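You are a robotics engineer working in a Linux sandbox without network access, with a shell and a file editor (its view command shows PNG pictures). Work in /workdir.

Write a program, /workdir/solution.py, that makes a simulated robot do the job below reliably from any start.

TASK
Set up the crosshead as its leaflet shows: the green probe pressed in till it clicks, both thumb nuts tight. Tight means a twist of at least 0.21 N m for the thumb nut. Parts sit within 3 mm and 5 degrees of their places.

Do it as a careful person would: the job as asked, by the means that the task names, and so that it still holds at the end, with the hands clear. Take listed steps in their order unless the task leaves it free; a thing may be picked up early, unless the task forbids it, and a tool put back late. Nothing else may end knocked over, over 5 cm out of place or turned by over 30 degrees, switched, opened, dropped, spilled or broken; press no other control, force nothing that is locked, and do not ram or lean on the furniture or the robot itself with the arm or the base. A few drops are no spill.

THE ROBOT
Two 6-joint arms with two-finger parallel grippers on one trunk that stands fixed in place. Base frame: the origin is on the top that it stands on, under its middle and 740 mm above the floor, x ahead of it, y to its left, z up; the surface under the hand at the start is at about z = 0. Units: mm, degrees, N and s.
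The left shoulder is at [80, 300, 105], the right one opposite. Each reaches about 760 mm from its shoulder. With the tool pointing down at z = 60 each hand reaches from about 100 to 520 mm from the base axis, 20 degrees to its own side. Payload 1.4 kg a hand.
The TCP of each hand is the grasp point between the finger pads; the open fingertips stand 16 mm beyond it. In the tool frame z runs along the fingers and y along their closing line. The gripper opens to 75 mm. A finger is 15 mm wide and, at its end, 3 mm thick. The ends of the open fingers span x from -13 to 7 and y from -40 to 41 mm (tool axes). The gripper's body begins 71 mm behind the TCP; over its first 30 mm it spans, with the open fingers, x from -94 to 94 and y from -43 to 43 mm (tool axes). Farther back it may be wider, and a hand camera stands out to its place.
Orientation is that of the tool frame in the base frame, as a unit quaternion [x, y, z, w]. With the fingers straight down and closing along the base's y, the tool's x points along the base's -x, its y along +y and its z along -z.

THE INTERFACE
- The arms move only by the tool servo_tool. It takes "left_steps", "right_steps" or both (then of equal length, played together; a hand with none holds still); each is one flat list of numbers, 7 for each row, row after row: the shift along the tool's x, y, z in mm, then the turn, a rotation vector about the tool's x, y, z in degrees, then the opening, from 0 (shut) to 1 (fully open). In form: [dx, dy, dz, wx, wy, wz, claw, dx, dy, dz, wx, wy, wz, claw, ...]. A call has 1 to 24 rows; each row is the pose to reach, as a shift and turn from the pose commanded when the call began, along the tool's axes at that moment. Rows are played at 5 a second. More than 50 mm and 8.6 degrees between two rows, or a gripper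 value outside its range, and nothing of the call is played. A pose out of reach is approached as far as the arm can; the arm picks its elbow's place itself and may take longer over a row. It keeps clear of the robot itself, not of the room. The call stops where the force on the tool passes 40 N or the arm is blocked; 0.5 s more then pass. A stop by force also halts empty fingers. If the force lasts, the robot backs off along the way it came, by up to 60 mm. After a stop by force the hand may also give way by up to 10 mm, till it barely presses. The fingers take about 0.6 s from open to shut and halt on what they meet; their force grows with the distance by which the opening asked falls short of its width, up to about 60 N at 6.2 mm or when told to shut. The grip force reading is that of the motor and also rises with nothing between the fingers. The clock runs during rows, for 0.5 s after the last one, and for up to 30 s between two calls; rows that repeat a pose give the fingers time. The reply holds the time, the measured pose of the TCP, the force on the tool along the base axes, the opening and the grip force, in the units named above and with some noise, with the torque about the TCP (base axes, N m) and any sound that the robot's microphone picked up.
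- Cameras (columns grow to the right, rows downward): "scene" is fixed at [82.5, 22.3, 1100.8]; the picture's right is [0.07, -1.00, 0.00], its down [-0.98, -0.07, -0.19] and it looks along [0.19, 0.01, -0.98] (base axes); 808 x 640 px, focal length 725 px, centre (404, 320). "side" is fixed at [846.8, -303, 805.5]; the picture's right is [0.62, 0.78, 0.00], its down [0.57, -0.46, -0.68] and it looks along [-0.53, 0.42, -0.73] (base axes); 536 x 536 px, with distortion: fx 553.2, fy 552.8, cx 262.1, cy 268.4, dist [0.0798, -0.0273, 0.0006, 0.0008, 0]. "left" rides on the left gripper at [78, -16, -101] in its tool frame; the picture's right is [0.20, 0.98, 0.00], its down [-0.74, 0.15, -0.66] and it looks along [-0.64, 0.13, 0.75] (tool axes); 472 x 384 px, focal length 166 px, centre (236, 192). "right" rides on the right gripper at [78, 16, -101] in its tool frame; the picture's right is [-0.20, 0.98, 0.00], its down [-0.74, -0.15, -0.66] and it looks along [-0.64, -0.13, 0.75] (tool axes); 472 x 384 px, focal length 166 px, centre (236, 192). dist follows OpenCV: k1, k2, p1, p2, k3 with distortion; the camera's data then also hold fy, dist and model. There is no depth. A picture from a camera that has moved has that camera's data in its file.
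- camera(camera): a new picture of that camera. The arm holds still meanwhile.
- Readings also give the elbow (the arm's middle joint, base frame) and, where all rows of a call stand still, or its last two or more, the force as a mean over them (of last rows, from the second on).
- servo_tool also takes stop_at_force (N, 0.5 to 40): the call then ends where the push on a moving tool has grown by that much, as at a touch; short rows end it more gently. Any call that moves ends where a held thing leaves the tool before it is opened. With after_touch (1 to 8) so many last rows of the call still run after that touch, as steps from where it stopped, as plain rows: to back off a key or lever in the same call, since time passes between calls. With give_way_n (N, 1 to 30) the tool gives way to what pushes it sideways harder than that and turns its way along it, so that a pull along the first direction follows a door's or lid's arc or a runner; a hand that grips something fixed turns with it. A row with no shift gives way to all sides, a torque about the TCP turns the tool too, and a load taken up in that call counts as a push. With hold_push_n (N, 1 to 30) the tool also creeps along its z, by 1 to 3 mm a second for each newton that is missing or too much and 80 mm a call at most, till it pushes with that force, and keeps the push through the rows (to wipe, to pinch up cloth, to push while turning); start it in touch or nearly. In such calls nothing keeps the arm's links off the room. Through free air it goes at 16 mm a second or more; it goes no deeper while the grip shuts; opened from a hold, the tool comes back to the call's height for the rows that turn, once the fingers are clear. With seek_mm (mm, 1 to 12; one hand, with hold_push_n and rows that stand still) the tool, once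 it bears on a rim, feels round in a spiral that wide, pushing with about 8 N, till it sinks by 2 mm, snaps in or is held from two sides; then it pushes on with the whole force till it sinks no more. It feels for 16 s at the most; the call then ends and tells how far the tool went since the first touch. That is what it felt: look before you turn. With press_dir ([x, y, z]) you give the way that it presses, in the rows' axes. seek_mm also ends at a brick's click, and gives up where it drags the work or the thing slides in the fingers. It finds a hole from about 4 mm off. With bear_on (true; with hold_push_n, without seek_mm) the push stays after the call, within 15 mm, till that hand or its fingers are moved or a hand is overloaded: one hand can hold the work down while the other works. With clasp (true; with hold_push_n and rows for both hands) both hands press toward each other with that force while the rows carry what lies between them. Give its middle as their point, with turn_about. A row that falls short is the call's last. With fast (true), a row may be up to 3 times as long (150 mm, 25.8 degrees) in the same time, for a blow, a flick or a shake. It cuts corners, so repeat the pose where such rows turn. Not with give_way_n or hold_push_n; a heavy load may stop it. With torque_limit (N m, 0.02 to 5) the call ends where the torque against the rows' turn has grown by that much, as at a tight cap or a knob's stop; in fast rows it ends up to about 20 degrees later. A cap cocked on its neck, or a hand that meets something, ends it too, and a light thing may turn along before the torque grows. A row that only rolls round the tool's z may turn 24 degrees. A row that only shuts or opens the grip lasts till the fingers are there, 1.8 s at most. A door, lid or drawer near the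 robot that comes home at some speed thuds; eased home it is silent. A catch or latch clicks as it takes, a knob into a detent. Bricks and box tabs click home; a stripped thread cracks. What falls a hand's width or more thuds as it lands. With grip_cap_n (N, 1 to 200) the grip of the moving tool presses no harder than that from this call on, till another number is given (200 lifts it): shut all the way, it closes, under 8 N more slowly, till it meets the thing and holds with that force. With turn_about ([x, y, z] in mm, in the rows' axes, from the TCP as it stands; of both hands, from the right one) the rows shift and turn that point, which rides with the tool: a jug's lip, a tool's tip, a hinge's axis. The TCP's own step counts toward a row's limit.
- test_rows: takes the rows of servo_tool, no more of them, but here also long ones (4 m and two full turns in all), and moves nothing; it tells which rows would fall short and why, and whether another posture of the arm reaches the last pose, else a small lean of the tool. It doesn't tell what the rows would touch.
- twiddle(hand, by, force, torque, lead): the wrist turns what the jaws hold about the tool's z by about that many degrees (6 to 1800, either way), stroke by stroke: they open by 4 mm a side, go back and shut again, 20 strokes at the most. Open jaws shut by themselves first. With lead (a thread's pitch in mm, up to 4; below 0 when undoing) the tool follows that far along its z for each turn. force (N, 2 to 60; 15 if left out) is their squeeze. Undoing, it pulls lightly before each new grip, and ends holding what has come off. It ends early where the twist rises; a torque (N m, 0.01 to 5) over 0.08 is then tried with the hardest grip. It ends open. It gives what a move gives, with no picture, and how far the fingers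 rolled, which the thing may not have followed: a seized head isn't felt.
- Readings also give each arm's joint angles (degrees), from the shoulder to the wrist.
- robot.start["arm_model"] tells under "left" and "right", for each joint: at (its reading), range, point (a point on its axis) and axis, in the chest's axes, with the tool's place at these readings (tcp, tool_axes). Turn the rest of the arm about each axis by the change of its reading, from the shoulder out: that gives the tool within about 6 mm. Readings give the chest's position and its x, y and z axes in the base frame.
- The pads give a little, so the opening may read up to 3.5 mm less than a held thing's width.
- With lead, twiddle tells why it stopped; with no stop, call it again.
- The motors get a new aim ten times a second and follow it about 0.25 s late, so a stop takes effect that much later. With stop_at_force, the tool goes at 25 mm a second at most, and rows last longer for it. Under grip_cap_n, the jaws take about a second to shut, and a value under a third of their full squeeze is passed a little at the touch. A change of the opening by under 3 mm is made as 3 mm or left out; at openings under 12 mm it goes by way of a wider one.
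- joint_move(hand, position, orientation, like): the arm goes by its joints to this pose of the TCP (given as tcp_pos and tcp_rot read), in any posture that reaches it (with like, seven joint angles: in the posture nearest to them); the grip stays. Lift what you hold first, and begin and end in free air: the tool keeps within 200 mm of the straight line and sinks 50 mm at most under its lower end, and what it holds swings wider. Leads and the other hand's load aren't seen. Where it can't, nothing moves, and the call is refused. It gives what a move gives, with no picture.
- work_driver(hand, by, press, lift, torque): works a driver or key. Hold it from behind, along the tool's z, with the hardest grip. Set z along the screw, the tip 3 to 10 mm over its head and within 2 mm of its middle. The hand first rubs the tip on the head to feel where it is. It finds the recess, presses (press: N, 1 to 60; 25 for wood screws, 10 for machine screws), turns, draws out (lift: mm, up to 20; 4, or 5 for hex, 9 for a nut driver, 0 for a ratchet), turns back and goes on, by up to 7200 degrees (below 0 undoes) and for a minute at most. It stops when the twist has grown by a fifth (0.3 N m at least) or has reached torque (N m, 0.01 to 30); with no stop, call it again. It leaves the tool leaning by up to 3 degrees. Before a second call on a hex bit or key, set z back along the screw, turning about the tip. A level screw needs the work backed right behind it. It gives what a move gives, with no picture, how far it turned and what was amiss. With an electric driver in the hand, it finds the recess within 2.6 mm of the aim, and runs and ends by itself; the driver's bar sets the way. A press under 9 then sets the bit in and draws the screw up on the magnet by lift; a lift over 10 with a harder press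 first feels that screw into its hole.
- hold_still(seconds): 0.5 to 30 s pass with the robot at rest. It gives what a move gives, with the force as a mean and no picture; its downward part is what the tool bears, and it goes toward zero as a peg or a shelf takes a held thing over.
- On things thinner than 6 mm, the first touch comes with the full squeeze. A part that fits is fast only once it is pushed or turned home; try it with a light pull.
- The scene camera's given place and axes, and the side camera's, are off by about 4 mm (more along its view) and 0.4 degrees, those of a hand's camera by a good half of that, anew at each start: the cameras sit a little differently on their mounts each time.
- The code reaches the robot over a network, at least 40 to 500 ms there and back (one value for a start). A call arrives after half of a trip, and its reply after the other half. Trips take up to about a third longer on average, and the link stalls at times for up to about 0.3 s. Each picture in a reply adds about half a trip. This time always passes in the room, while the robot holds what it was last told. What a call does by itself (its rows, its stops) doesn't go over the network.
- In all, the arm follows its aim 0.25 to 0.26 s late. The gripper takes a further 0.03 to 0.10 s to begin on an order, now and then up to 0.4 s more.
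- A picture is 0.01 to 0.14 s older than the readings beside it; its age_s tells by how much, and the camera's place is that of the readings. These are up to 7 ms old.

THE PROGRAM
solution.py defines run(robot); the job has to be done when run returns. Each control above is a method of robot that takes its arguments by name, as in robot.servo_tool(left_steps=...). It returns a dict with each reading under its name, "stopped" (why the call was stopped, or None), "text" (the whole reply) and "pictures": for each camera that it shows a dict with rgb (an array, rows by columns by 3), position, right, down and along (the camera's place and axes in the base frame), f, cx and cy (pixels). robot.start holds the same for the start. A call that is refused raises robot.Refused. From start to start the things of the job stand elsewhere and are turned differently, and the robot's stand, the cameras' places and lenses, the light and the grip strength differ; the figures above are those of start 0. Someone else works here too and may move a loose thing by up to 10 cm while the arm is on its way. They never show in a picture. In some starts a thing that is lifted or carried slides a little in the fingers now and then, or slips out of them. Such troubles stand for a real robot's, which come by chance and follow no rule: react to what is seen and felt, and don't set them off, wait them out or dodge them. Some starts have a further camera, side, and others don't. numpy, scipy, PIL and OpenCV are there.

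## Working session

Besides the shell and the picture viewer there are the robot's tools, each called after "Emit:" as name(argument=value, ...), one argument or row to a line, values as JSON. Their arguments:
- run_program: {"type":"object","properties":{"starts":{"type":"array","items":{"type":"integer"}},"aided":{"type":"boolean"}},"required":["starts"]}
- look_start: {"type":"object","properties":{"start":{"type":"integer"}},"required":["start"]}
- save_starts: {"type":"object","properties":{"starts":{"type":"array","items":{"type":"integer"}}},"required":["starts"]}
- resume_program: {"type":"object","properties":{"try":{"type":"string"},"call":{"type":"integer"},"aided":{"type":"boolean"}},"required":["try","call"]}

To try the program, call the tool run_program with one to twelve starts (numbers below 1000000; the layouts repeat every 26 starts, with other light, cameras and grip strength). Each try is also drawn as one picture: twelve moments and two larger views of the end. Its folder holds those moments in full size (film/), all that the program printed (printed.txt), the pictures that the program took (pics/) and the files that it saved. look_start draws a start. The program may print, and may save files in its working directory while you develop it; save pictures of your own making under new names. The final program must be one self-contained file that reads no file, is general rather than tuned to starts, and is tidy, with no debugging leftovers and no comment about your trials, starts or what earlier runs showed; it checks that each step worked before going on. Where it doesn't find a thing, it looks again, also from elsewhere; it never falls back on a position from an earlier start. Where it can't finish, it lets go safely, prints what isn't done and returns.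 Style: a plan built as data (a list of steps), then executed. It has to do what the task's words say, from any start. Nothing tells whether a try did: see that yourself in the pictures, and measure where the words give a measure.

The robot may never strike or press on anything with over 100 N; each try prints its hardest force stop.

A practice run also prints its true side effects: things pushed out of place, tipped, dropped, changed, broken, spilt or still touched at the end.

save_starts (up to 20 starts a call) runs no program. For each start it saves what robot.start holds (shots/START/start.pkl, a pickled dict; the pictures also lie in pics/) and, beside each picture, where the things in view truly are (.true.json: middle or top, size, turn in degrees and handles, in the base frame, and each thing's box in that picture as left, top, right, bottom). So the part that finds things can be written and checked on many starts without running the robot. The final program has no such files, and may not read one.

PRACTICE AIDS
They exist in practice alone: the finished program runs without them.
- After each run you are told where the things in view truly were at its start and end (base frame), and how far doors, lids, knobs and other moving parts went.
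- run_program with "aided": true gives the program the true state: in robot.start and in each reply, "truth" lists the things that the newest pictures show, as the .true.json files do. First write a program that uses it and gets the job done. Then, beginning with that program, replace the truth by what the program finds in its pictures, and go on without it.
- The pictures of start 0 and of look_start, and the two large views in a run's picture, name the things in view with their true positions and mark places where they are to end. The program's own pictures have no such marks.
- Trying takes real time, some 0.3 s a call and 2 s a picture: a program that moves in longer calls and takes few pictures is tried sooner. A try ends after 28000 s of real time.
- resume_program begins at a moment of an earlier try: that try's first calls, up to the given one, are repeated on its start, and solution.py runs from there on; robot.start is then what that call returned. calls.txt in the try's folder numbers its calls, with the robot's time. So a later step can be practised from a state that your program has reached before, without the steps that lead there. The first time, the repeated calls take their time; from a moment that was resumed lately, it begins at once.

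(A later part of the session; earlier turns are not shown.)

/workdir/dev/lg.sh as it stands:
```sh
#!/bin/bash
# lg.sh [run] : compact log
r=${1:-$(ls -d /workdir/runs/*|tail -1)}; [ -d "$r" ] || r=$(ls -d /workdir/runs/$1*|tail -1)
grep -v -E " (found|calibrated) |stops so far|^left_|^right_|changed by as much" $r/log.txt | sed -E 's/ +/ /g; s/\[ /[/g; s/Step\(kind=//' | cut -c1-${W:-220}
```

```bash
cd /workdir; W=200 dev/lg.sh 033_start21 | grep -E " T |NUT|STOP|TROUBLE|Error|END" | awk '{ $1="";$2=""; print }' | sed 's/^ *//; s/^T //' | tr '\n' '|' | sed 's/|NUT/\nNUT/g' | cut -c1-900
```

```text
NUT [('clamp p', [325.0, -175.0, 126.0], -90.0, 0) ('thumb n', [325.0, -133.0, 148.0], 176.0, 0) ('thumb n', [325.0, -217.0, 148.0], -34.0, 0)]|5 4.6 w28.8 L0.11 r0.05|9 4.6 w28.8 L0.13 r0.05|14 4.5 w28.8 L0.12 r0.01|18 4.8 w28.8 L0.10 r0.06|23 4.7 w28.8 L0.10 r0.08|28 4.6 w28.8 L0.13 r0.07|33 4.7 w28.8 L0.11 r0.03|37 4.6 w28.8 L0.13 r0.02|42 4.7 w28.8 L0.12 r0.04|46 4.5 w28.8 L0.14 r0.08|51 4.4 w28.8 L0.17 r0.02|55 4.3 w28.8 L0.18 r0.05|59 4.4 w28.8 L0.16 r0.01|64 4.5 w28.8 L0.15 r0.02|68 4.4 w28.8 L0.16 r0.05
NUT [('clamp p', [325.0, -175.0, 126.0], -90.0, 0) ('thumb n', [325.0, -133.0, 148.0], 176.0, 0) ('thumb n', [325.0, -217.0, 148.0], -101.0, 0)]|73 4.5 w28.8 L0.14 r0.05|77 4.6 w28.8 L0.12 r0.10|82 4.9 w28.8 L0.08 r0.05|87 4.5 w28.8 L0.14 r0.05|91 4.6 w28.8 L0.12 r0.04|96 4.8 w28.8 L0.10 r0.09|101 4.5 w28.8 L0.14 r0.01|105 4.7 w28.8 L0.11 r-0.03|110 4.8 w28.8 L0.09 r-0.03|115 4.4 w28.8 L0.16 r0.06|119 4.4 w28.8 L0.17 r0.00|124 4.8 w28.8 L0.11 r0.06|128 4.5 w28.8 L0.16 r-0.02|133 4.9 w28.8 L0.09 r0.09|138 4.7 w28.8 L0.13 r0.10
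NUT [('clamp p', [325.0, -175.0, 126.0], -90.0, 0) ('thumb n', [325.0, -133.0, 148.0], 176.0, 0) ('thumb n', [325.0, -217.0, 147.0], -170.0, 0)]|143 5.0 w28.8 L0.09 r0.00|148 4.7 w28.8 L0.12 r0.01|152 4.5 w28.8 L0.18 r0.03|157 4.7 w28.8 L0.13 r0.03|161 4.7 w28.8 L0.12 r0.03|166 4.9 w28.8 L0.08 r0.08|171 4.2 w28.8 L0.20 r-0.08|175 4.6 w28.8 L0.14 r0.08|179 4.2 w28.8 L0.20 r0.04|184 4.2 w28.8 L0.19 r0.04|188 4.6 w28.8 L0.13 r0.03|193 4.6 w28.8 L0.13 r0.10|197 4.5 w28.8 L0.15 r0.05|202 4.8 w28.8 L0.10 r0.06|206 4.5 w28.8 L0.14 r0.00|211 4.7 w28.8 L0.11 r0.05|216 4.4 w28.8 L0.16 r0.03|220 4.5 w28.8 L0.13 r0.06|224 4.4 w28.8 L0.15 r0.01|229 4.5 w28.8 L0.14 r0.01
NUT [('clamp p', [325.0, -175.0, 126.0], -90.0, 0) ('thumb n', [325.0, -133.0, 148.0], 176.0, 0) ('thumb n', [325.0, -217.0, 147.0], 101.0, 0)]|233 4.5 w28.8 L0.13 r0.00|238 4.6 w28.8 L0.14 r0.03|243 4.5 w28.8 L0.14 r0.07|247 4.6 w28.8 L0.13 r0.00|252 4.9 w28.8 L0.08 r0.06|257 4.7 w28.8 L0.11 r0.05|262 4.7 w28.8 L0.12 r0.06|266 4.6 w28.8 L0.15 r0.04|271 4.6 w28.8 L0.14 r0.07|275 4.6 w28.8 L0.15 r0.05|280 4.7 w28.8 L0.13 r0.06|285 4.8 w28.8 L0.08 r0.11|290 4.5 w28.8 L0.16 r0.02|294 5.0 w28.8 L0.09 r0.03|299 4.7 w28.8 L0.11 r0.08
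NUT [('clamp p', [325.0, -175.0, 126.0], -90.0, 0) ('thumb n', [325.0, -133.0, 148.0], 176.0, 0) ('thumb n', [325.0, -217.0, 147.0], 32.0, 0)]|304 4.5 w28.8 L0.15 r-0.01|308 4.2 w28.8 L0.19 r0.09|312 4.4 w28.8 L0.16 r0.01|317 4.5 w28.8 L0.16 r0.03|322 4.8 w28.8 L0.10 r0.03|326 4.7 w28.8 L0.12 r0.06|331 4.5 w28.8 L0.13 r0.02|335 4.6 w28.8 L0.12 r0.06|340 4.6 w28.8 L0.12 r0.10|345 4.5 w28.5 L0.13 r0.04|349 4.4 w28.5 L0.14 r0.03|354 4.7 w28.5 L0.11 r0.06|358 4.7 w28.5 L0.11 r-0.01|363 4.6 w28.5 L0.12 r0.05|367 4.5 w28.5 L0.13 r0.08
NUT [('clamp p', [325.0, -175.0, 126.0], -90.0, 1) ('thumb n', [325.0, -133.0, 148.0], 176.0, 0) ('thumb n', [325.0, -217.0, 147.0], -35.0, 0)]|372 4.7 w28.5 L0.11 r0.11|377 4.7 w28.5 L0.12 r0.10|381 4.6 w28.5 L0.14 r0.08|386 4.7 w28.5 L0.11 r0.07|391 4.8 w28.5 L0.09 r0.03|395 4.3 w28.5 L0.18 r0.07|400 4.9 w28.5 L0.08 r0.03|405 4.6 w28.5 L0.12 r0.03|410 4.7 w28.5 L0.09 r0.10|414 4.4 w28.5 L0.16 r0.06|418 4.4 w28.5 L0.15 r0.12|422 4.1 w28.5 L0.22 r0.08|426 4.0 w28.5 L0.18 r0.09|431 4.2 w28.5 L0.22 r0.11|434 3.7 w28.5 L0.22 r0.09
NUT [('clamp p', [325.0, -175.0, 126.0], -90.0, 1) ('thumb n', [325.0, -133.0, 148.0], 176.0, 0) ('thumb n', [325.0, -217.0, 146.0], -100.0, 0)]|438 4.1 w28.5 L0.23 r0.12|442 3.8 w28.5 L0.26 r0.12|446 3.8 w28.5 L0.26 r0.24|450 3.7 w28.2 L0.27 r0.20|454 4.9 w27.6 L0.09 r-0.06|458 3.5 w27.0 L0.29 r0.16|461 3.4 w27.0 L0.33 r0.22|465 3.3 w27.0 L0.34 r0.20|468 2.9 w27.0 L0.40 r0.23|471 2.9 w27.0 L0.39 r0.25|473 2.7 w27.0 L0.43 r0.21|476 2.8 w27.0 L0.41 r0.28|479 2.5 w27.0 L0.46 r0.29|481 2.3 w27.0 L0.49 r0.31|483 2.3 w27.0 L0.49 r0.35
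NUT [('clamp p', [325.0, -175.0, 126.0], -89.0, 1) ('thumb n', [325.0, -133.0, 148.0], 176.0, 0) ('thumb n', [325.0, -217.0, 146.0], -136.0, 0)]|486 2.5 w27.0 L0.46 r0.35|488 2.1 w27.0 L0.52 r0.33|490 2.1 w27.0 L0.53 r0.31|492 2.2 w27.0 L0.52 r0.34|494 2.2 w27.0 L0.51 r0.36
NUT [('clamp p', [325.0, -175.0, 126.0], -89.0, 1) ('thumb n', [325.0, -133.0, 148.0], 176.0, 0) ('thumb n', [325.0, -217.0, 146.0], -146.0, 0)]
NUT [('clamp p', [325.0, -175.0, 126.0], -89.0, 1) ('thumb n', [325.0, -133.0, 148.0], 176.0, 0) ('thumb n', [325.0, -217.0, 146.0], -146.0, 0)]|4 4.0 w27.6 L0.22 r0.23|8 3.6 w27.6 L0.27 r0.15|11 3.9 w27.3 L0.23 r0.15|15 3.9 w27.3 L0.22 r0.13|19 3.8 w27.3 L0.25 r0.18|23 3.8 w27.0 L0.24 r0.16|27 3.7 w27.0 L0.24 r0.17|30 3.5 w27.0 L0.28 r0.16|34 3.5 w27.0 L0.27 r0.17|37 3.5 w27.0 L0.28 r0.19|41 3.5 w27.0 L0.28 r0.17|44 3.7 w27.0 L0.25 r0.24|48 3.3 w27.0 L0.33 r0.17|51 3.5 w27.0 L0.30 r0.20|55 3.6 w27.0 L0.26 r0.16
NUT [('clamp p', [325.0, -175.0, 126.0], -90.0, 1) ('thumb n', [325.0, -133.0, 148.0], 118.0, 0) ('thumb n', [325.0, -217.0, 146.0], -146.0, 0)]|58 3.4 w27.0 L0.30 r0.19|62 3.4 w27.0 L0.31 r0.21|65 3.6 w27.0 L0.28 r0.17|69 3.7 w27.0 L0.25 r0.21|72 3.4 w27.0 L0.31 r0.18|76 3.4 w27.0 L0.31 r0.19|79 3.4 w27.0 L0.31 r0.16|83 3.7 w27.0 L0.27 r0.19|86 3.3 w27.0 L0.33 r0.24|89 3.3 w27.0 L0.33 r0.20|93 3.5 w27.0 L0.29 r0.17|96 3.1 w27.0 L0.36 r0.20|99 3.0 w27.0 L0.37 r0.18|102 3.1 w27.0 L0.37 r0.19|105 3.2 w27.0 L0.35 r0.26
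NUT [('clamp p', [325.0, -175.0, 126.0], -90.0, 1) ('thumb n', [325.0, -133.0, 148.0], 67.0, 0) ('thumb n', [325.0, -217.0, 146.0], -146.0, 0)]|109 3.5 w27.0 L0.31 r0.23|112 3.2 w27.0 L0.35 r0.20|115 3.0 w27.0 L0.38 r0.23|118 2.9 w27.0 L0.40 r0.23|121 3.2 w27.0 L0.35 r0.13|124 2.9 w27.0 L0.39 r0.16|127 2.9 w27.0 L0.39 r0.21|130 2.9 w27.0 L0.40 r0.17|133 3.1 w27.0 L0.37 r0.25|135 2.5 w27.0 L0.45 r0.32|138 2.7 w27.0 L0.41 r0.22|141 2.7 w27.0 L0.41 r0.19|143 2.8 w27.0 L0.43 r0.21|146 2.9 w27.0 L0.38 r0.27|149 2.8 w27.0 L0.39 r0.24|152 2.7 w27.0 L0.42 r0.29|154 2.5 w27.0 L0.44 r0.25|157 2.7 w27.0 L0.41 r0.26|160 2.7 w27.0 L0.40 r0.36|163 2.9 w27.0 L0.39 r0.32|165 2.7 w27.0 L0.41 r0.23|168 2.6 w27.0 L0.44 r0.25|171 2.9 w27.0 L0.38 r0.26|173 2.6 w27.0 L0.43 r0.28|176 2.6 w27.0 L0.43 r0.27|179 2.6 w27.0 L0.42 r0.26|181 2.4 w27.0 L0.47 r0.29
NUT [('clamp p', [325.0, -175.0, 126.0], -91.0, 1) ('thumb n', [325.0, -133.0, 148.0], -9.0, 0) ('thumb n', [325.0, -217.0, 146.0], -146.0, 1)]|183 2.3 w27.0 L0.48 r0.29|186 2.8 w27.0 L0.41 r0.33|188 2.3 w27.0 L0.48 r0.49|191 2.3 w27.0 L0.49 r0.27|193 2.2 w27.0 L0.50 r0.34|195 2.4 w27.0 L0.48 r0.44|197 2.2 w27.0 L0.49 r0.47|200 2.4 w27.0 L0.48 r0.47|202 2.3 w27.0 L0.49 r0.45|204 2.3 w27.0 L0.48 r0.37|207 2.3 w27.0 L0.48 r0.32|209 2.4 w27.0 L0.47 r0.40|211 2.3 w27.0 L0.49 r0.36|214 2.4 w27.0 L0.49 r0.45|216 2.2 w27.0 L0.51 r0.29
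NUT [('clamp p', [325.0, -175.0, 126.0], -91.0, 1) ('thumb n', [325.0, -133.0, 148.0], -43.0, 0) ('thumb n', [325.0, -217.0, 146.0], -146.0, 1)]|219 2.6 w27.0 L0.45 r0.32|221 2.4 w27.0 L0.48 r0.37|223 2.1 w27.0 L0.52 r0.38|225 2.3 w27.0 L0.49 r0.36|228 2.2 w27.0 L0.51 r0.35|230 2.0 w27.0 L0.53 r0.35|232 1.9 w27.0 L0.55 r0.34|234 2.1 w27.0 L0.52 r0.38|235 1.7 w27.0 L0.59 r0.38|237 1.9 w27.0 L0.55 r0.37|239 1.8 w27.0 L0.57 r0.34|241 1.9 w27.0 L0.56 r0.38|243 1.9 w27.0 L0.55 r0.36|245 1.8 w27.0 L0.57 r0.37|247 1.9 w27.0 L0.57 r0.37
NUT [('clamp p', [325.0, -175.0, 126.0], -91.0, 1) ('thumb n', [325.0, -133.0, 147.0], -74.0, 0) ('thumb n', [325.0, -217.0, 146.0], -146.0, 1)]|249 2.1 w27.0 L0.52 r0.49|250 1.7 w27.0 L0.58 r0.37|252 1.7 w27.0 L0.58 r0.37|254 1.6 w27.0 L0.59 r0.37|256 2.0 w27.0 L0.53 r0.55|257 1.6 w27.0 L0.59 r0.36|259 1.6 w27.0 L0.59 r0.35|261 1.6 w27.0 L0.59 r0.44|262 1.5 w27.0 L0.62 r0.46|264 1.5 w27.0 L0.61 r0.44|265 1.5 w27.0 L0.62 r0.44|267 1.4 w27.0 L0.64 r0.45|268 1.4 w27.0 L0.62 r0.36|269 1.3 w27.0 L0.65 r0.44|271 1.3 w27.0 L0.68 r0.42
NUT [('clamp p', [325.0, -175.0, 126.0], -91.0, 1) ('thumb n', [325.0, -133.0, 147.0], -98.0, 0) ('thumb n', [325.0, -217.0, 146.0], -146.0, 0)]|272 1.5 w27.0 L0.61 r0.33|273 1.2 w27.0 L0.68 r0.42|275 1.2 w27.0 L0.66 r0.40|276 1.2 w27.0 L0.66 r0.44|277 1.6 w27.0 L0.60 r0.45|279 1.6 w27.0 L0.59 r0.47|280 1.1 w27.0 L0.67 r0.51|281 1.2 w27.0 L0.65 r0.48|282 1.1 w27.0 L0.68 r0.47|283 1.0 w27.0 L0.68 r0.47|284 1.1 w27.0 L0.66 r0.57|286 1.4 w27.0 L0.61 r0.46|287 1.1 w27.0 L0.67 r0.46|288 1.2 w27.0 L0.65 r0.41|289 1.1 w27.0 L0.66 r0.44|291 1.1 w27.0 L0.66 r0.48|292 1.2 w27.0 L0.65 r0.46|293 1.0 w27.0 L0.69 r0.46|294 1.2 w27.0 L0.65 r0.45
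NUT [('clamp p', [325.0, -175.0, 126.0], -91.0, 1) ('thumb n', [325.0, -133.0, 147.0], -121.0, 0) ('thumb n', [325.0, -217.0, 146.0], -146.0, 0)]|295 1.2 w27.0 L0.65 r0.50|296 1.0 w27.0 L0.68 r0.47|297 0.9 w27.0 L0.71 r0.48|298 1.1 w27.0 L0.67 r0.48|299 1.0 w27.0 L0.69 r0.52|300 1.0 w27.0 L0.69 r0.51|301 1.1 w27.0 L0.67 r0.56|302 1.0 w27.0 L0.68 r0.53|303 1.0 w27.0 L0.69 r0.55|304 1.0 w27.0 L0.68 r0.51|305 0.9 w27.0 L0.71 r0.47|306 0.9 w27.0 L0.70 r0.49|307 1.0 w27.0 L0.69 r0.50|308 0.9 w27.0 L0.69 r0.49|309 1.0 w27.0 L0.69 r0.73
NUT [('clamp p', [325.0, -175.0, 126.0], -91.0, 0) ('thumb n', [325.0, -133.0, 147.0], -136.0, 0) ('thumb n', [325.0, -217.0, 147.0], -146.0, 0)]|310 1.3 w27.0 L0.64 r0.37|311 0.8 w27.0 L0.72 r0.49|312 1.0 w27.0 L0.70 r0.55|313 0.9 w27.0 L0.72 r0.51|314 1.0 w27.0 L0.68 r0.58|315 0.9 w27.0 L0.71 r0.50|316 1.0 w27.0 L0.69 r0.55|317 1.0 w27.0 L0.69 r0.62|318 1.0 w27.0 L0.70 r0.56|318 0.9 w27.0 L0.71 r0.55|319 0.9 w27.0 L0.71 r0.52|320 0.8 w27.0 L0.72 r0.50|321 0.9 w27.0 L0.70 r0.56|322 1.0 w27.0 L0.69 r0.69|323 0.8 w27.0 L0.72 r0.69
NUT [('clamp p', [325.0, -175.0, 126.0], -91.0, 0) ('thumb n', [325.0, -133.0, 147.0], -149.0, 0) ('thumb n', [325.0, -217.0, 147.0], -146.0, 0)]|324 1.0 w27.0 L0.70 r0.49|325 0.9 w27.0 L0.71 r0.63|325 0.7 w27.0 L0.74 r0.58|326 0.8 w27.0 L0.73 r0.60|327 0.7 w27.0 L0.74 r0.63|328 0.7 w27.0 L0.74 r0.54
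NUT [('clamp p', [325.0, -175.0, 126.0], -91.0, 0) ('thumb n', [325.0, -133.0, 147.0], -154.0, 0) ('thumb n', [325.0, -217.0, 147.0], -146.0, 0)]
NUT [('clamp p', [325.0, -175.0, 126.0], -91.0, 0) ('thumb n', [325.0, -133.0, 147.0], -154.0, 0) ('thumb n', [325.0, -217.0, 147.0], -146.0, 0)]|1 0.5 w27.3 L0.77 r0.65|1 0.1 w27.3 L0.85 r0.67|1 0.1 w27.3 L0.83 r0.68|1 0.0 w27.3 L0.84 r0.70
NUT [('clamp p', [325.0, -175.0, 126.0], -91.0, 0) ('thumb n', [325.0, -133.0, 147.0], -154.0, 0) ('thumb n', [325.0, -217.0, 147.0], -146.0, 0)]
NUT [('clamp p', [325.0, -175.0, 126.0], -91.0, 0) ('thumb n', [325.0, -133.0, 147.0], -154.0, 0) ('thumb n', [325.0, -217.0, 147.0], -146.0, 0)]|5 5.1 w27.6 L0.03 r-0.07|9 3.4 w27.0 L0.25 r0.06|10 1.6 w27.0 L0.59 r0.38|11 1.3 w27.0 L0.63 r0.54|12 0.9 w27.0 L0.70 r0.53|13 1.0 w27.0 L0.68 r0.61|14 0.7 w27.0 L0.73 r0.54|15 1.1 w27.0 L0.67 r0.45|16 1.0 w27.0 L0.69 r0.50|17 1.0 w27.0 L0.69 r0.53|18 0.9 w27.0 L0.70 r0.51|19 0.9 w27.0 L0.70 r0.58|20 0.9 w27.0 L0.72 r0.55|21 0.9 w27.0 L0.72 r0.55|22 0.8 w27.0 L0.72 r0.58
NUT [('clamp p', [325.0, -175.0, 126.0], -91.0, 0) ('thumb n', [325.0, -133.0, 147.0], -164.0, 0) ('thumb n', [325.0, -217.0, 147.0], -146.0, 0)]|22 0.9 w27.0 L0.70 r0.49|23 0.7 w27.0 L0.74 r0.57|24 0.7 w27.0 L0.74 r0.60|24 0.6 w27.0 L0.76 r0.59|25 0.7 w27.0 L0.74 r0.60
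NUT [('clamp p', [325.0, -175.0, 126.0], -91.0, 0) ('thumb n', [325.0, -133.0, 147.0], -168.0, 0) ('thumb n', [325.0, -217.0, 147.0], -146.0, 0)]|END real 2241|
```

```bash
cd /workdir; wc -l src/*.py; cat src/a_*.py src/b_*.py
```

```text
  117 src/a_geometry.py
  145 src/b_shapes.py
  164 src/c_sight.py
  127 src/d_kinematics.py
  249 src/e_arm.py
  152 src/f_survey.py
  141 src/g_planning.py
  196 src/h_work.py
  562 src/i_job.py
   43 src/z_plan.py
 1896 total
"""Sets up the extrusion crosshead as its leaflet shows.

Units are mm, degrees, N and s. A pose is a 4 x 4 matrix in the base frame.
"""
import contextlib
import functools
import itertools
import re
from dataclasses import dataclass, field

import cv2
import numpy as np
from scipy.optimize import least_squares
from scipy.spatial.transform import Rotation

# ---------------------------------------------------------------- geometry

UP = np.array([0.0, 0.0, 1.0])
norm = np.linalg.norm


def unit(v):
    return v / np.maximum(norm(v, axis=-1, keepdims=True), 1e-9)


def about(axis, degrees):
    """Rotation matrices about a coordinate axis (0, 1 or 2), for one angle or many."""
    a = np.radians(degrees)
    i, j = (axis + 1) % 3, (axis + 2) % 3
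    R = np.zeros(np.shape(a) + (3, 3))
    R[..., axis, axis] = 1
    R[..., i, i] = R[..., j, j] = np.cos(a)
    R[..., j, i] = np.sin(a)
    R[..., i, j] = -np.sin(a)
    return R


def pose(R=np.eye(3), p=(0, 0, 0)):
    T = np.zeros(np.broadcast_shapes(np.shape(R)[:-2], np.shape(p)[:-1]) + (4, 4))
    T[..., :3, :3], T[..., :3, 3], T[..., 3, 3] = R, p, 1
    return T


def inverse(T):
    return np.linalg.inv(T)


def carry(T, points):
    return np.asarray(points, float) @ T[:3, :3].T + T[:3, 3]


def twist(d):
    """The pose of a shift and a rotation vector in degrees."""
    return pose(cv2.Rodrigues(np.radians(np.asarray(d[3:6], float)))[0], d[:3])


def untwist(T):
    turn = Rotation.from_matrix(T[..., :3, :3]).as_rotvec(degrees=True)
    return np.concatenate([T[..., :3, 3], turn], -1)


def shifted(T, shift):
    return pose(T[:3, :3], T[:3, 3] + shift)


def raised(T, height):
    return pose(p=height * UP) @ T


def turned(T, rotation, point):
    """T turned by a rotation of the base frame about a point."""
    return pose(rotation @ T[:3, :3], point + rotation @ (T[:3, 3] - point))


def between(A, B, share):
    return A @ twist(untwist(inverse(A) @ B) * share)


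def aligning(a, b):
    """The smallest rotation that takes direction a to direction b."""
    axis = np.cross(a, b)
    return cv2.Rodrigues(unit(axis) * np.arctan2(norm(axis), a @ b))[0]


def level(T):
    """T stood upright about its origin."""
    return pose(aligning(T[:3, 2], UP) @ T[:3, :3], T[:3, 3])


def wrap(degrees):
    return (degrees + 180) % 360 - 180


def angle(a, b):
    return float(np.degrees(np.arctan2(norm(np.cross(a, b)), a @ b)))


def to_segment(points, a, b):
    share = np.clip(((points - a) * (b - a)).sum(-1) / ((b - a) ** 2).sum(-1), 0, 1)
    return norm(points - a - share[..., None] * (b - a), axis=-1)


def bearing(v):
    return float(np.degrees(np.arctan2(v[1], v[0])))


def flat(x, y, yaw=0.0, z=0.0):
    return pose(about(2, yaw), (x, y, z))


def spokes(count):
    a = np.arange(count) * 2 * np.pi / count
    return np.stack([np.cos(a), np.sin(a), 0 * a], 1)


def lattice(xs, ys, zs):
    return np.array(list(itertools.product(xs, ys, zs)), float)
# ---------------------------------------------------------------- shapes


@dataclass
class Shape:
    """A solid made of upright cones and boxes, with the edges by which it is seen.

    A rim's or an outline's last number tells whether the picture is brighter
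    outside it (1), inside it (-1) or either (0).
    """

    cones: tuple = ()     # x, y, z0, z1, r0, r1
    boxes: tuple = ()     # x, y, z0, z1, half x, half y
    bores: tuple = ()     # x, y, z0, z1, r
    rims: tuple = ()      # x, y, z, r, contrast
    outlines: tuple = ()  # z, half x, half y, contrast
    flanks: tuple = ()    # z0, z1, r0, r1
    spacing: float = 2.5

    def __post_init__(self):
        edges = [(np.zeros((0, 3)), np.zeros((0, 3)), 0)]
        for x, y, z, r, contrast in self.rims:
            out = spokes(int(np.clip(6.3 * r / self.spacing, 10, 48)))
            edges.append(((x, y, z) + r * out, np.cross(UP, out), contrast))
        for z, a, b, contrast in self.outlines:
            for out, half, length in zip(spokes(4), (a, b, a, b), (b, a, b, a)):
                along = np.cross(UP, out)
                s = np.linspace(2 - length, length - 2, int(length / self.spacing))[:, None]
                edges.append((z * UP + half * out + s * along, along + 0 * s, contrast))
        self.points = np.vstack([e[0] for e in edges])
        self.tangents = np.vstack([e[1] for e in edges])
        self.contrasts = np.concatenate([np.full(len(e[0]), e[2]) for e in edges])
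        self.radius = max([np.hypot(c[0], c[1]) + max(c[4:]) for c in self.cones]
                          + [np.hypot(abs(b[0]) + b[4], abs(b[1]) + b[5]) for b in self.boxes])
        self.height = max(s[3] for s in (*self.cones, *self.boxes))
        self.middle, self.reach = UP * self.height / 2, np.hypot(self.radius, self.height / 2)
        self.hull = np.vstack(
            [(x, y, z) + r * spokes(8) for x, y, z0, z1, r0, r1 in self.cones for z, r in ((z0, r0), (z1, r1))]
            + [list(itertools.product(x + np.linspace(-a, a, 7), (y - b, y, y + b), (z0, z1)))
               for x, y, z0, z1, a, b in self.boxes])

    def distance(self, points):
        """How far points of the shape's frame lie outside it."""
        x, y, z = np.moveaxis(points, -1, 0)
        d = np.full(x.shape, 1e3)
        for cx, cy, z0, z1, r0, r1 in self.cones:
            r = r0 + (r1 - r0) * np.clip((z - z0) / (z1 - z0), 0, 1)
            d = np.minimum(d, corner(np.hypot(x - cx, y - cy) - r, np.maximum(z0 - z, z - z1)))
        for cx, cy, z0, z1, a, b in self.boxes:
            side = corner(np.abs(x - cx) - a, np.abs(y - cy) - b)
            d = np.minimum(d, corner(side, np.maximum(z0 - z, z - z1)))
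        for cx, cy, z0, z1, r in self.bores:
            d = np.maximum(d, -np.maximum(np.hypot(x - cx, y - cy) - r, np.maximum(z0 - z, z - z1)))
        return d

    def edges(self, eye):
        """Edge points, their tangents and contrasts, as seen from a point of the shape's frame."""
        points, tangents = [self.points], [self.tangents]
        for z0, z1, r0, r1 in self.flanks:
            slope = (r1 - r0) / (z1 - z0)
            cosine = (r0 + slope * (eye[2] - z0)) / max(np.hypot(eye[0], eye[1]), 1e-6)
            if abs(cosine) >= 1:
                continue
            s = np.linspace(1, z1 - z0 - 1, max(2, int(1.3 * (z1 - z0) / self.spacing)))[:, None]
            for sign in (1, -1):
                out = about(2, bearing(eye) + sign * np.degrees(np.arccos(cosine)))[:, 0]
                points.append((r0 + slope * s) * out + (z0 + s) * UP)
                tangents.append(unit(UP + slope * out) + 0 * s)
        points = np.vstack(points)
        return points, np.vstack(tangents), np.r_[self.contrasts, np.zeros(len(points) - len(self.points))]


def corner(a, b):
    return np.hypot(np.maximum(a, 0), np.maximum(b, 0)) + np.minimum(np.maximum(a, b), 0)


def turned_shape(steps, bores=(), rims=(), flanks=(), spacing=2.0):
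    """A shape of revolution: steps are (z0, z1, r0, r1), bores (z0, z1, r), rims (z, r)."""
    return Shape(cones=[(0, 0, *s) for s in steps], bores=[(0, 0, *b) for b in bores],
                 rims=[(0, 0, z, r, 0) for z, r in rims], flanks=flanks, spacing=spacing)


TOP = 70.0
STUD_TOP = TOP + 80
HEATER_HOLES = [(40, 40), (40, -40), (-40, 40), (-40, -40)]
STUDS = [(0, 42), (0, -42)]
PROBE_HOLE = (-42, 0)

BLOCK = Shape(
    cones=[(x, y, TOP, STUD_TOP, 4, 4) for x, y in STUDS],
    boxes=[(0, 0, 0, 10, 73, 85.3), (0, 0, 0, TOP, 58, 58), (75, 0, 12, TOP - 2, 17, 26)],
    bores=[(0, 0, TOP - 30, TOP + 1, 21.7), (*PROBE_HOLE, TOP - 26, TOP + 1, 2.6)]
    + [(x, y, TOP - 38, TOP + 1, 5) for x, y in HEATER_HOLES],
    rims=[(0, 0, TOP, 21.7, 1), (*PROBE_HOLE, TOP, 2.56, 1)]
    + [(x, y, TOP, 4.92, 1) for x, y in HEATER_HOLES],
    outlines=[(TOP, 58, 58, -1), (10, 73, 85.3, 0)])

SHAPES = {
    "sleeve": turned_shape([(0, 30, 21, 21), (30, 40, 27, 27)], [(29, 41, 12.5)], [(39.3, 27), (40, 13.1)]),
    "guider": turned_shape([(0, 10, 12, 12), (10, 20, 15, 15), (20, 43, 11.1, 2.9)], [],
                           [(0.6, 11.6), (10.8, 14.4), (20.2, 14.8), (20.8, 10.9), (43, 3.1)],
                           [(0, 10, 12, 12), (10, 20, 14.7, 14.7), (20, 43, 11.1, 3)]),
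    "ring": turned_shape([(0, 16, 27, 27)], [(-1, 17, 15.6)], [(0.4, 26.8), (0.2, 15.7), (15.5, 26.9), (16, 15.9)],
                         [(0, 16, 26.7, 26.7)]),
    "carrier": turned_shape([(0, 5, 15, 15), (5, 22, 27, 27)], [(-1, 23, 11.5), (12, 23, 16.5)],
                            [(5.7, 26.3), (21.7, 26.7), (21.7, 16.3)], [(5, 22, 26.6, 26.6)]),
    "die": turned_shape([(0, 17, 16, 16), (17, 26, 9, 9)], [], [(17, 16), (26, 8.6), (26, 2.3)]),
    "heater": turned_shape([(0, 37, 4.8, 4.8), (37, 58, 8, 8)], [], [(0.8, 4.7), (37.9, 8), (57.4, 8.1), (58.4, 4.5)],
                           [(1, 37, 4.85, 4.85), (38, 57, 8, 8)], 1.5),
    "probe": turned_shape([(0, 2, 1.1, 2.3), (2, 24, 2.3, 2.3), (24, 46, 6.8, 6.8)], [], [(0, 1.1), (24.1, 6.8), (46, 6.8)],
                          [(2, 24, 2.25, 2.25), (24, 46, 6.9, 6.9)], 1.5),
    "plate": Shape(boxes=[(0, 0, 0, 10, 58, 21)], bores=[(0, 0, -1, 11, 10.5), (42, 0, -1, 11, 4.6), (-42, 0, -1, 11, 4.6)],
                   rims=[(0, 0, 10, 10.5, 0), (42, 0, 10, 4.6, 0), (-42, 0, 10, 4.6, 0)],
                   outlines=[(10, 58, 21, 0), (0, 58, 21, 0)]),
    "collar": turned_shape([(0, 9, 11, 11)], [(-1, 10, 4.4)], [(8.8, 11), (9, 4.4)], spacing=1.5),
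    "nut": turned_shape([(0, 4, 8, 8), (4, 14, 15, 15)], [(-1, 15, 4)], [(5.5, 14), (13.7, 14.5), (14.5, 3.9)],
                        [(4, 13, 14.5, 14.5)]),
}

RACK = Shape(boxes=[(0, 0, 0, 46, 20, 108)])
POST = turned_shape([(0, 45, 50, 50), (45, 1000, 30, 30)])
ARM_BASE = turned_shape([(0, 135, 45, 45)])
LEAFLET = Shape(boxes=[(2, 0, 0, 328, 2, 210), (70, 0, 0, 220, 70, 200)])


@dataclass(eq=False)
class Thing:
    kind: str
    shape: Shape
    T: np.ndarray
    fixed: bool = False

    @property
    def place(self):
        return self.T[:3, 3]


def clearance(spheres, things):
    """For each set of spheres (x, y, z, r) the least gap to the table and the things, 40 at most."""
    centres, radii = spheres[..., :3].reshape(-1, 3), spheres[..., 3].ravel()
    gap = np.minimum(centres[:, 2] - radii, 40)
    for thing in things:
        near = norm(centres - carry(thing.T, thing.shape.middle), axis=1) < thing.shape.reach + radii + 40
        gap[near] = np.minimum(gap[near], thing.shape.distance(carry(inverse(thing.T), centres[near])) - radii[near])
    return gap.reshape(spheres.shape[:-1]).min(-1)
```

```bash
cd /workdir; cat src/c_*.py src/d_*.py
```

```text
# ---------------------------------------------------------------- pictures


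def sample(image, uv, mode=cv2.INTER_LINEAR):
    """The image's values at an array of pixel positions."""
    shape = uv.shape[:-1]
    uv = uv.reshape(-1, 2).astype(np.float32)
    grid = np.resize(uv, (len(uv) // 1024 + 1, 1024, 2))
    values = cv2.remap(image, grid, None, mode, borderMode=cv2.BORDER_REPLICATE)
    return values.reshape((-1,) + image.shape[2:])[:len(uv)].reshape(shape + image.shape[2:])


def camera_pose(picture):
    u, _, v = np.linalg.svd(np.array([picture[k] for k in ("right", "down", "along")], float).T)
    return pose(u @ v, picture["position"])


class View:
    """A picture, the best known pose of its camera, and the solids that hide part of it."""

    def __init__(self, picture, T, hiders=()):
        self.T, self.hiders = T, list(hiders)
        self.focal = np.array([picture["f"], picture.get("fy", picture["f"])])
        self.centre = np.array([picture["cx"], picture["cy"]]) - 0.5
        rgb = np.asarray(picture["rgb"], np.float32)
        if picture.get("dist") is not None:
            K = np.array([[self.focal[0], 0, self.centre[0]], [0, self.focal[1], self.centre[1]], [0, 0, 1]])
            rgb = cv2.undistort(rgb, K, np.array(picture["dist"], float))
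        self.rgb = cv2.GaussianBlur(rgb, (0, 0), 0.6)
        r, g, b = np.moveaxis(self.rgb, -1, 0)
        self.tones = np.dstack([(r + g + b) / 3, 1.3 * (r - g), 0.6 * (r + g) - 1.2 * b])
        self.size = np.array(rgb.shape[1::-1])

    def pixels(self, points):
        """Pixel positions of points of the camera's frame."""
        return self.centre + self.focal * points[..., :2] / np.maximum(points[..., 2:], 1)

    def project(self, points):
        return self.pixels(carry(inverse(self.T), points))

    def inside(self, uv, border=3):
        return ((uv > border) & (uv < self.size - 1 - border)).all(-1)

    def on_level(self, uv, z):
        """Where the rays through pixels meet a level plane."""
        rays = np.concatenate([(uv - self.centre) / self.focal, np.ones_like(uv[..., :1])], -1) @ self.T[:3, :3].T
        return self.T[:3, 3] + rays * (z - self.T[2, 3]) / np.minimum(rays[..., 2:], -1e-3)

    def hidden(self, points, solids, margin):
        """Which points of the base frame lie behind one of the solids, given as (shape, pose)."""
        eye = self.T[:3, 3]
        rays, length = unit(eye - points), norm(eye - points, axis=1)
        found = np.zeros(len(points), bool)
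        for shape, T in solids:
            middle, reach = carry(T, shape.middle), shape.reach + max(margin, 0)
            along = ((middle - points) * rays).sum(1)
            near = (norm(middle - points - along[:, None] * rays, axis=1) < reach) & (along > -reach) & ~found
            if near.any():
                s = along[near, None] + np.arange(-reach, reach, 2.0)
                d = shape.distance(carry(inverse(T), points[near, None] + s[..., None] * rays[near, None]))
                found[near] = ((d < np.minimum(margin, s / 3 - 0.7)) & (s > 0) & (s < length[near, None] - 20)).any(1)
        return found


@dataclass
class Fit:
    """Where a shape and its pivot were seen, and how well its edges agreed with the picture."""

    T: np.ndarray
    pivot: np.ndarray
    agreement: float
    count: int
    information: np.ndarray


class Outline:
    """The edges of a shape that a view should show if the shape stood near a pose."""

    def __init__(self, view, shape, T, others=()):
        points, tangents, contrasts = shape.edges(carry(inverse(T), view.T[:3, 3]))
        placed = carry(T, points)
        seen = view.inside(view.project(placed)) & ~view.hidden(placed, [(shape, T)], -0.3)
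        seen &= ~view.hidden(placed, [*view.hiders, *others], 1.5)
        self.view, self.points, self.tangents, self.contrasts = view, points[seen], tangents[seen], contrasts[seen]

    def at(self, T):
        """Pixel positions and normals of the edges, for one pose of the shape or many."""
        M = inverse(self.view.T) @ T
        R = np.swapaxes(M[..., :3, :3], -1, -2)
        points = self.points @ R + M[..., None, :3, 3]
        uv = self.view.pixels(points)
        along = unit(self.view.pixels(points + 0.1 * self.tangents @ R) - uv)
        return uv, np.stack([-along[..., 1], along[..., 0]], -1)

    def strength(self, step):
        """Edge strength of steps in tone across the edges (first axis: the edges)."""
        contrast = self.contrasts.reshape((-1,) + (1,) * (step.ndim - 2))
        return np.where(contrast == 0, norm(step, axis=-1), contrast * step[..., 0])

    def scores(self, poses, blur):
        """How well each pose lays the edges on steps of the picture, from 0 to 1."""
        tones = cv2.GaussianBlur(self.view.tones, (0, 0), blur)
        uv, normal = (np.swapaxes(a, 0, 1) for a in self.at(poses))
        along = normal[..., ::-1] * (1, -1)
        across, beside = (sample(tones, uv + blur * d) - sample(tones, uv - blur * d) for d in (normal, along))
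        return np.tanh(np.maximum(self.strength(across) - norm(beside, axis=-1), 0) / 18).mean(0)

    def measure(self, T, reach):
        """For each edge point the offset of the nearest clear step, and whether there is one."""
        uv, normal = self.at(T)
        s = np.arange(-reach - 1, reach + 1.01, 0.5)
        tones = sample(self.view.tones, uv[:, None] + normal[:, None] * s[:, None], cv2.INTER_CUBIC)
        g, s = self.strength(tones[:, 2:] - tones[:, :-2]), s[2:-2]
        before, peak, after = g[:, :-2], g[:, 1:-1], g[:, 2:]
        merit = np.where((peak >= before) & (peak > after), np.minimum(peak, 12 + 0.3 * peak), 0)
        i, k = np.arange(len(g)), (merit * np.exp(-(s / reach) ** 2)).argmax(1)
        before, peak, after = before[i, k], peak[i, k], after[i, k]
        offset = s[k] + 0.25 * np.clip((before - after) / np.minimum(before - 2 * peak + after, -1e-6), -1, 1)
        return uv + normal * offset[:, None], normal, np.where(merit[i, k] > 4, np.minimum(peak / 15, 1), 0)


def fit_shape(view, shape, T, spread, pivot=None, start=None, others=(), reaches=(3, 2, 1.5, 1.5)):
    """Fits a shape's edges to a view.

    The shape is expected at T, give or take `spread` along and about the axes of `pivot`.
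    """
    pivot = T if pivot is None else pivot
    tail, spread = inverse(pivot) @ T, np.maximum(spread, 1e-3)
    x = np.zeros(6) if start is None else untwist(inverse(pivot) @ start @ inverse(tail))
    outline = Outline(view, shape, pivot @ twist(x) @ tail, others)
    if len(outline.points) < 12:
        return Fit(T, pivot, 0.0, 0, np.zeros((6, 6)))
    for reach in reaches:
        target, normal, weight = outline.measure(pivot @ twist(x) @ tail, reach)
        for scale in (reach / 2, reach / 3, reach / 4):
            poses = np.array([pivot @ twist(x + d) @ tail for d in np.vstack([np.zeros(6), 0.01 * np.eye(6)])])
            errors = ((outline.at(poses)[0] - target) * normal).sum(-1)
            error, J = errors[0], (errors[1:] - errors[0]).T / 0.01
            w = weight / (1 + (error / scale) ** 2) ** 2
            information = J.T @ (w[:, None] * J)
            x = x - np.linalg.solve(information + np.diag(spread ** -2.0), J.T @ (w * error) + x / spread ** 2)
    agreement = float(np.mean(np.sqrt(weight) * (np.abs(error) < 0.7)))
    return Fit(pivot @ twist(x) @ tail, pivot @ twist(x), agreement, len(error), information)


def shifts(T, span, step, yaws=(0,), plane=np.eye(4)):
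    """Poses round T, shifted along the x and y axes of a plane."""
    offsets = np.arange(-span, span + 0.1, step)
    turns = pose(about(2, np.array(yaws, float)) @ T[:3, :3], T[:3, 3])
    return (pose(p=lattice(offsets, offsets, [0]) @ plane[:3, :3].T)[:, None] @ turns).reshape(-1, 4, 4)


def search_shape(view, shape, T, spread, guesses, blur=1.2, tries=3, **options):
    """Fits a shape from the best few of many guessed poses."""
    outline = Outline(view, shape, T, options.get("others", ()))
    if len(outline.points) < 12:
        return Fit(T, T, 0.0, 0, np.zeros((6, 6)))
    scores, middles = outline.scores(guesses, blur), view.project(guesses[:, :3, 3])
    fits = []
    for _ in range(tries):
        best = scores.argmax()
        fits.append(fit_shape(view, shape, T, spread, start=guesses[best], **options))
        scores[norm(middles - middles[best], axis=1) < 2.5 * blur] = -1
    return max(fits, key=lambda f: f.agreement * min(1, f.count / (0.7 * len(outline.points))))
# ---------------------------------------------------------------- the arm's build

SHOULDER_OUT, UPPER_ARM, FOREARM, WRIST = 20.0, 264.0, np.array([-60.0, 0.0, 245.0]), 74.0
HAND = np.array([44.05, 0.0, 166.3])
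OPENING = 75.0
MOVING_JOINTS = [0, 1, 3, 4, 5, 6]


class Chain:
    """Forward and inverse kinematics of one arm, for one posture or many."""

    def __init__(self, start, side):
        model = start["arm_model"][side]
        self.sign = float(np.sign(model["axis"][0][2]))
        self.base = np.round([*model["point"][0][:2], start["chest position"][2]])
        self.low, self.high = np.array(model["range"])[MOVING_JOINTS].T

    def links(self, q):
        """The shoulder, elbow and wrist points and the tool's pose."""
        q = np.moveaxis(np.asarray(q, float), -1, 0)
        turn = about(2, self.sign * q[0])
        shoulder = self.base + SHOULDER_OUT * turn[..., 0]
        elbow = shoulder + UPPER_ARM * (turn @ about(1, q[1]))[..., 2]
        wrist = elbow + turn @ about(1, q[1] + q[2]) @ FOREARM
        pitched = turn @ about(1, q[1] + q[2] + q[3])
        R = pitched @ about(0, self.sign * (q[4] - 90)) @ about(2, self.sign * q[5])
        return shoulder, elbow, wrist, pose(R, wrist + WRIST * pitched[..., 2] + R @ HAND)

    def forward(self, q):
        return self.links(q)[3]

    def backward(self, T):
        """The joint angles for a tool pose; NaN where the arm is too short."""
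        R = T[..., :3, :3]
        x, y, z = np.moveaxis(T[..., :3, 3] - R @ HAND - self.base, -1, 0)
        turn = np.degrees(np.arctan2(y, x))
        M = about(2, -turn) @ R
        yaw = np.degrees(np.arcsin(np.clip(-M[..., 1, 2], -1, 1)))
        pitch = (np.degrees(np.arctan2(M[..., 0, 2], M[..., 2, 2])) + 45) % 360 - 45
        rest = about(0, -yaw) @ about(1, -pitch) @ M
        roll = np.degrees(np.arctan2(rest[..., 1, 0], rest[..., 0, 0]))
        out = np.hypot(x, y) - SHOULDER_OUT - WRIST * np.sin(np.radians(pitch))
        up = z - WRIST * np.cos(np.radians(pitch))
        fore = norm(FOREARM)
        cosine = (out ** 2 + up ** 2 - UPPER_ARM ** 2 - fore ** 2) / (2 * UPPER_ARM * fore)
        bend = np.arccos(np.where(np.abs(cosine) < 1, cosine, np.nan))
        lean = np.degrees(np.arctan2(out, up) - np.arctan2(fore * np.sin(bend), UPPER_ARM + fore * np.cos(bend)))
        elbow = np.degrees(bend + np.arctan2(-FOREARM[0], FOREARM[2]))
        return np.stack([self.sign * turn, lean, elbow, pitch - lean - elbow,
                         90 + self.sign * yaw, self.sign * roll], -1)

    def slack(self, q):
        """Degrees left to the nearest end of a joint's range or to a straight elbow."""
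        room = np.minimum(np.minimum(q - self.low, self.high - q).min(-1), (q[..., 2] - 16) / 3)
        return np.where(np.isnan(room), -90.0, room)

    def self_gap(self, q):
        """Roughly how far the hand keeps from where the robot would halt it for its own or the parked arm."""
        shoulder, elbow, wrist, T = self.links(q)
        neighbour = self.base[:2] * (1, -1)
        gaps = [norm(wrist[..., :2] - neighbour, axis=-1) - 130]
        for x, y, z, radius in ((80, 18 * self.sign, -138, 41), (-34, 0, -82, 97)):
            centre = (T @ (x, y, z, 1))[..., :3]
            gaps += [to_segment(centre, shoulder, elbow) - radius - 35,
                     to_segment(centre, self.base * (1, 1, 0), self.base) - radius - 33,
                     norm(centre[..., :2], axis=-1) - radius, norm(centre[..., :2] - neighbour, axis=-1) - radius - 50]
        return np.min(gaps, 0)


TIP = 16.0
FINGER = np.array([(-66, -94, 13, 38), (-52, -94, 12, 30), (-40, -62, 11, 22), (-20, -38, 9, 14),
                   (0, -20, 7.5, 7.5), (TIP, -6, 6.5, 3)])  # z, back edge, front edge, thickness
FINGER_EDGES = [((5.6, 2.7, 16), (6.1, 7.4, -12), 12), ((-5.2, 0, 16), (-19.2, 0, 0), 8),
                ((-19.2, 0, 0), (-26.9, 0, -12), 5), ((5.6, 0, 16), (5.6, 2.7, 16), 2), ((5.6, 0, 16), (-5.2, 0, 16), 4)]


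class Jaws:
    """The palm and the fingers at some opening, as a shape in the tool's frame."""

    middle, reach = np.array([-35.0, 0.0, -45.0]), 110.0

    def __init__(self, opening):
        self.half = opening / 2

    @staticmethod
    def profile(z):
        return [np.interp(z, FINGER[:, 0], FINGER[:, k]) for k in (1, 2, 3)]

    def distance(self, points):
        x, y, z = np.moveaxis(points, -1, 0)
        back, front, thickness = self.profile(z)
        out = np.abs(y) - self.half
        across = np.where(z < FINGER[0, 0], np.abs(y) - 45, np.maximum(-out, out - thickness))
        return np.maximum.reduce([0.75 * (back - x), x - front, across, z - TIP, -100 - z])

    def spheres(self, camera_side):
        """Spheres (x, y, z, r) that hold the whole hand with its camera."""
        found = [(x, y, -86, 25) for x in (-76, -42, -8) for y in (-27, 0, 27)]
        found += [(6, y, -76, 12) for y in (-30, -10, 10, 30)]
        found += [(-44, 0, -120, 38), (-44, 0, -160, 42), (74, 16 * camera_side, -105, 28)]
        found += [(x, 0.2 * x * camera_side, -114, 12) for x in (12, 30, 48)]
        for z in (14.5, 11, 6, 0, -7, -15, -25, -37, -51):
            back, front, thickness = self.profile(z)
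            r = thickness / 2
            found += [(x, side * (self.half + r), z, r + (14.5 - z) / 20)
                      for x in np.linspace(back + r, front - r, 5) for side in (1, -1)]
        return np.array(found, float)


class Fingertips(Jaws):
    """The fingers' outline near their ends, as the hand's camera sees it."""

    def distance(self, points):
        return np.full(points.shape[:-1], 1e3)

    def edges(self, eye):
        points, tangents = [], []
        for (a, b, count), side in itertools.product(FINGER_EDGES, (1, -1)):
            a, b = (np.add((a, b), (0, self.half, 0)) * (1, side, 1))
            points.append(a + (np.arange(count)[:, None] + 0.5) / count * (b - a))
            tangents += [unit(b - a)] * count
        return np.vstack(points), np.array(tangents), np.zeros(len(tangents))


def tool_turn(tilt, heading):
    """The tool's axes with a level closing line, the fingers leaning by `tilt` toward `heading`."""
    return about(2, heading) @ about(1, 180 - np.asarray(tilt, float))
```

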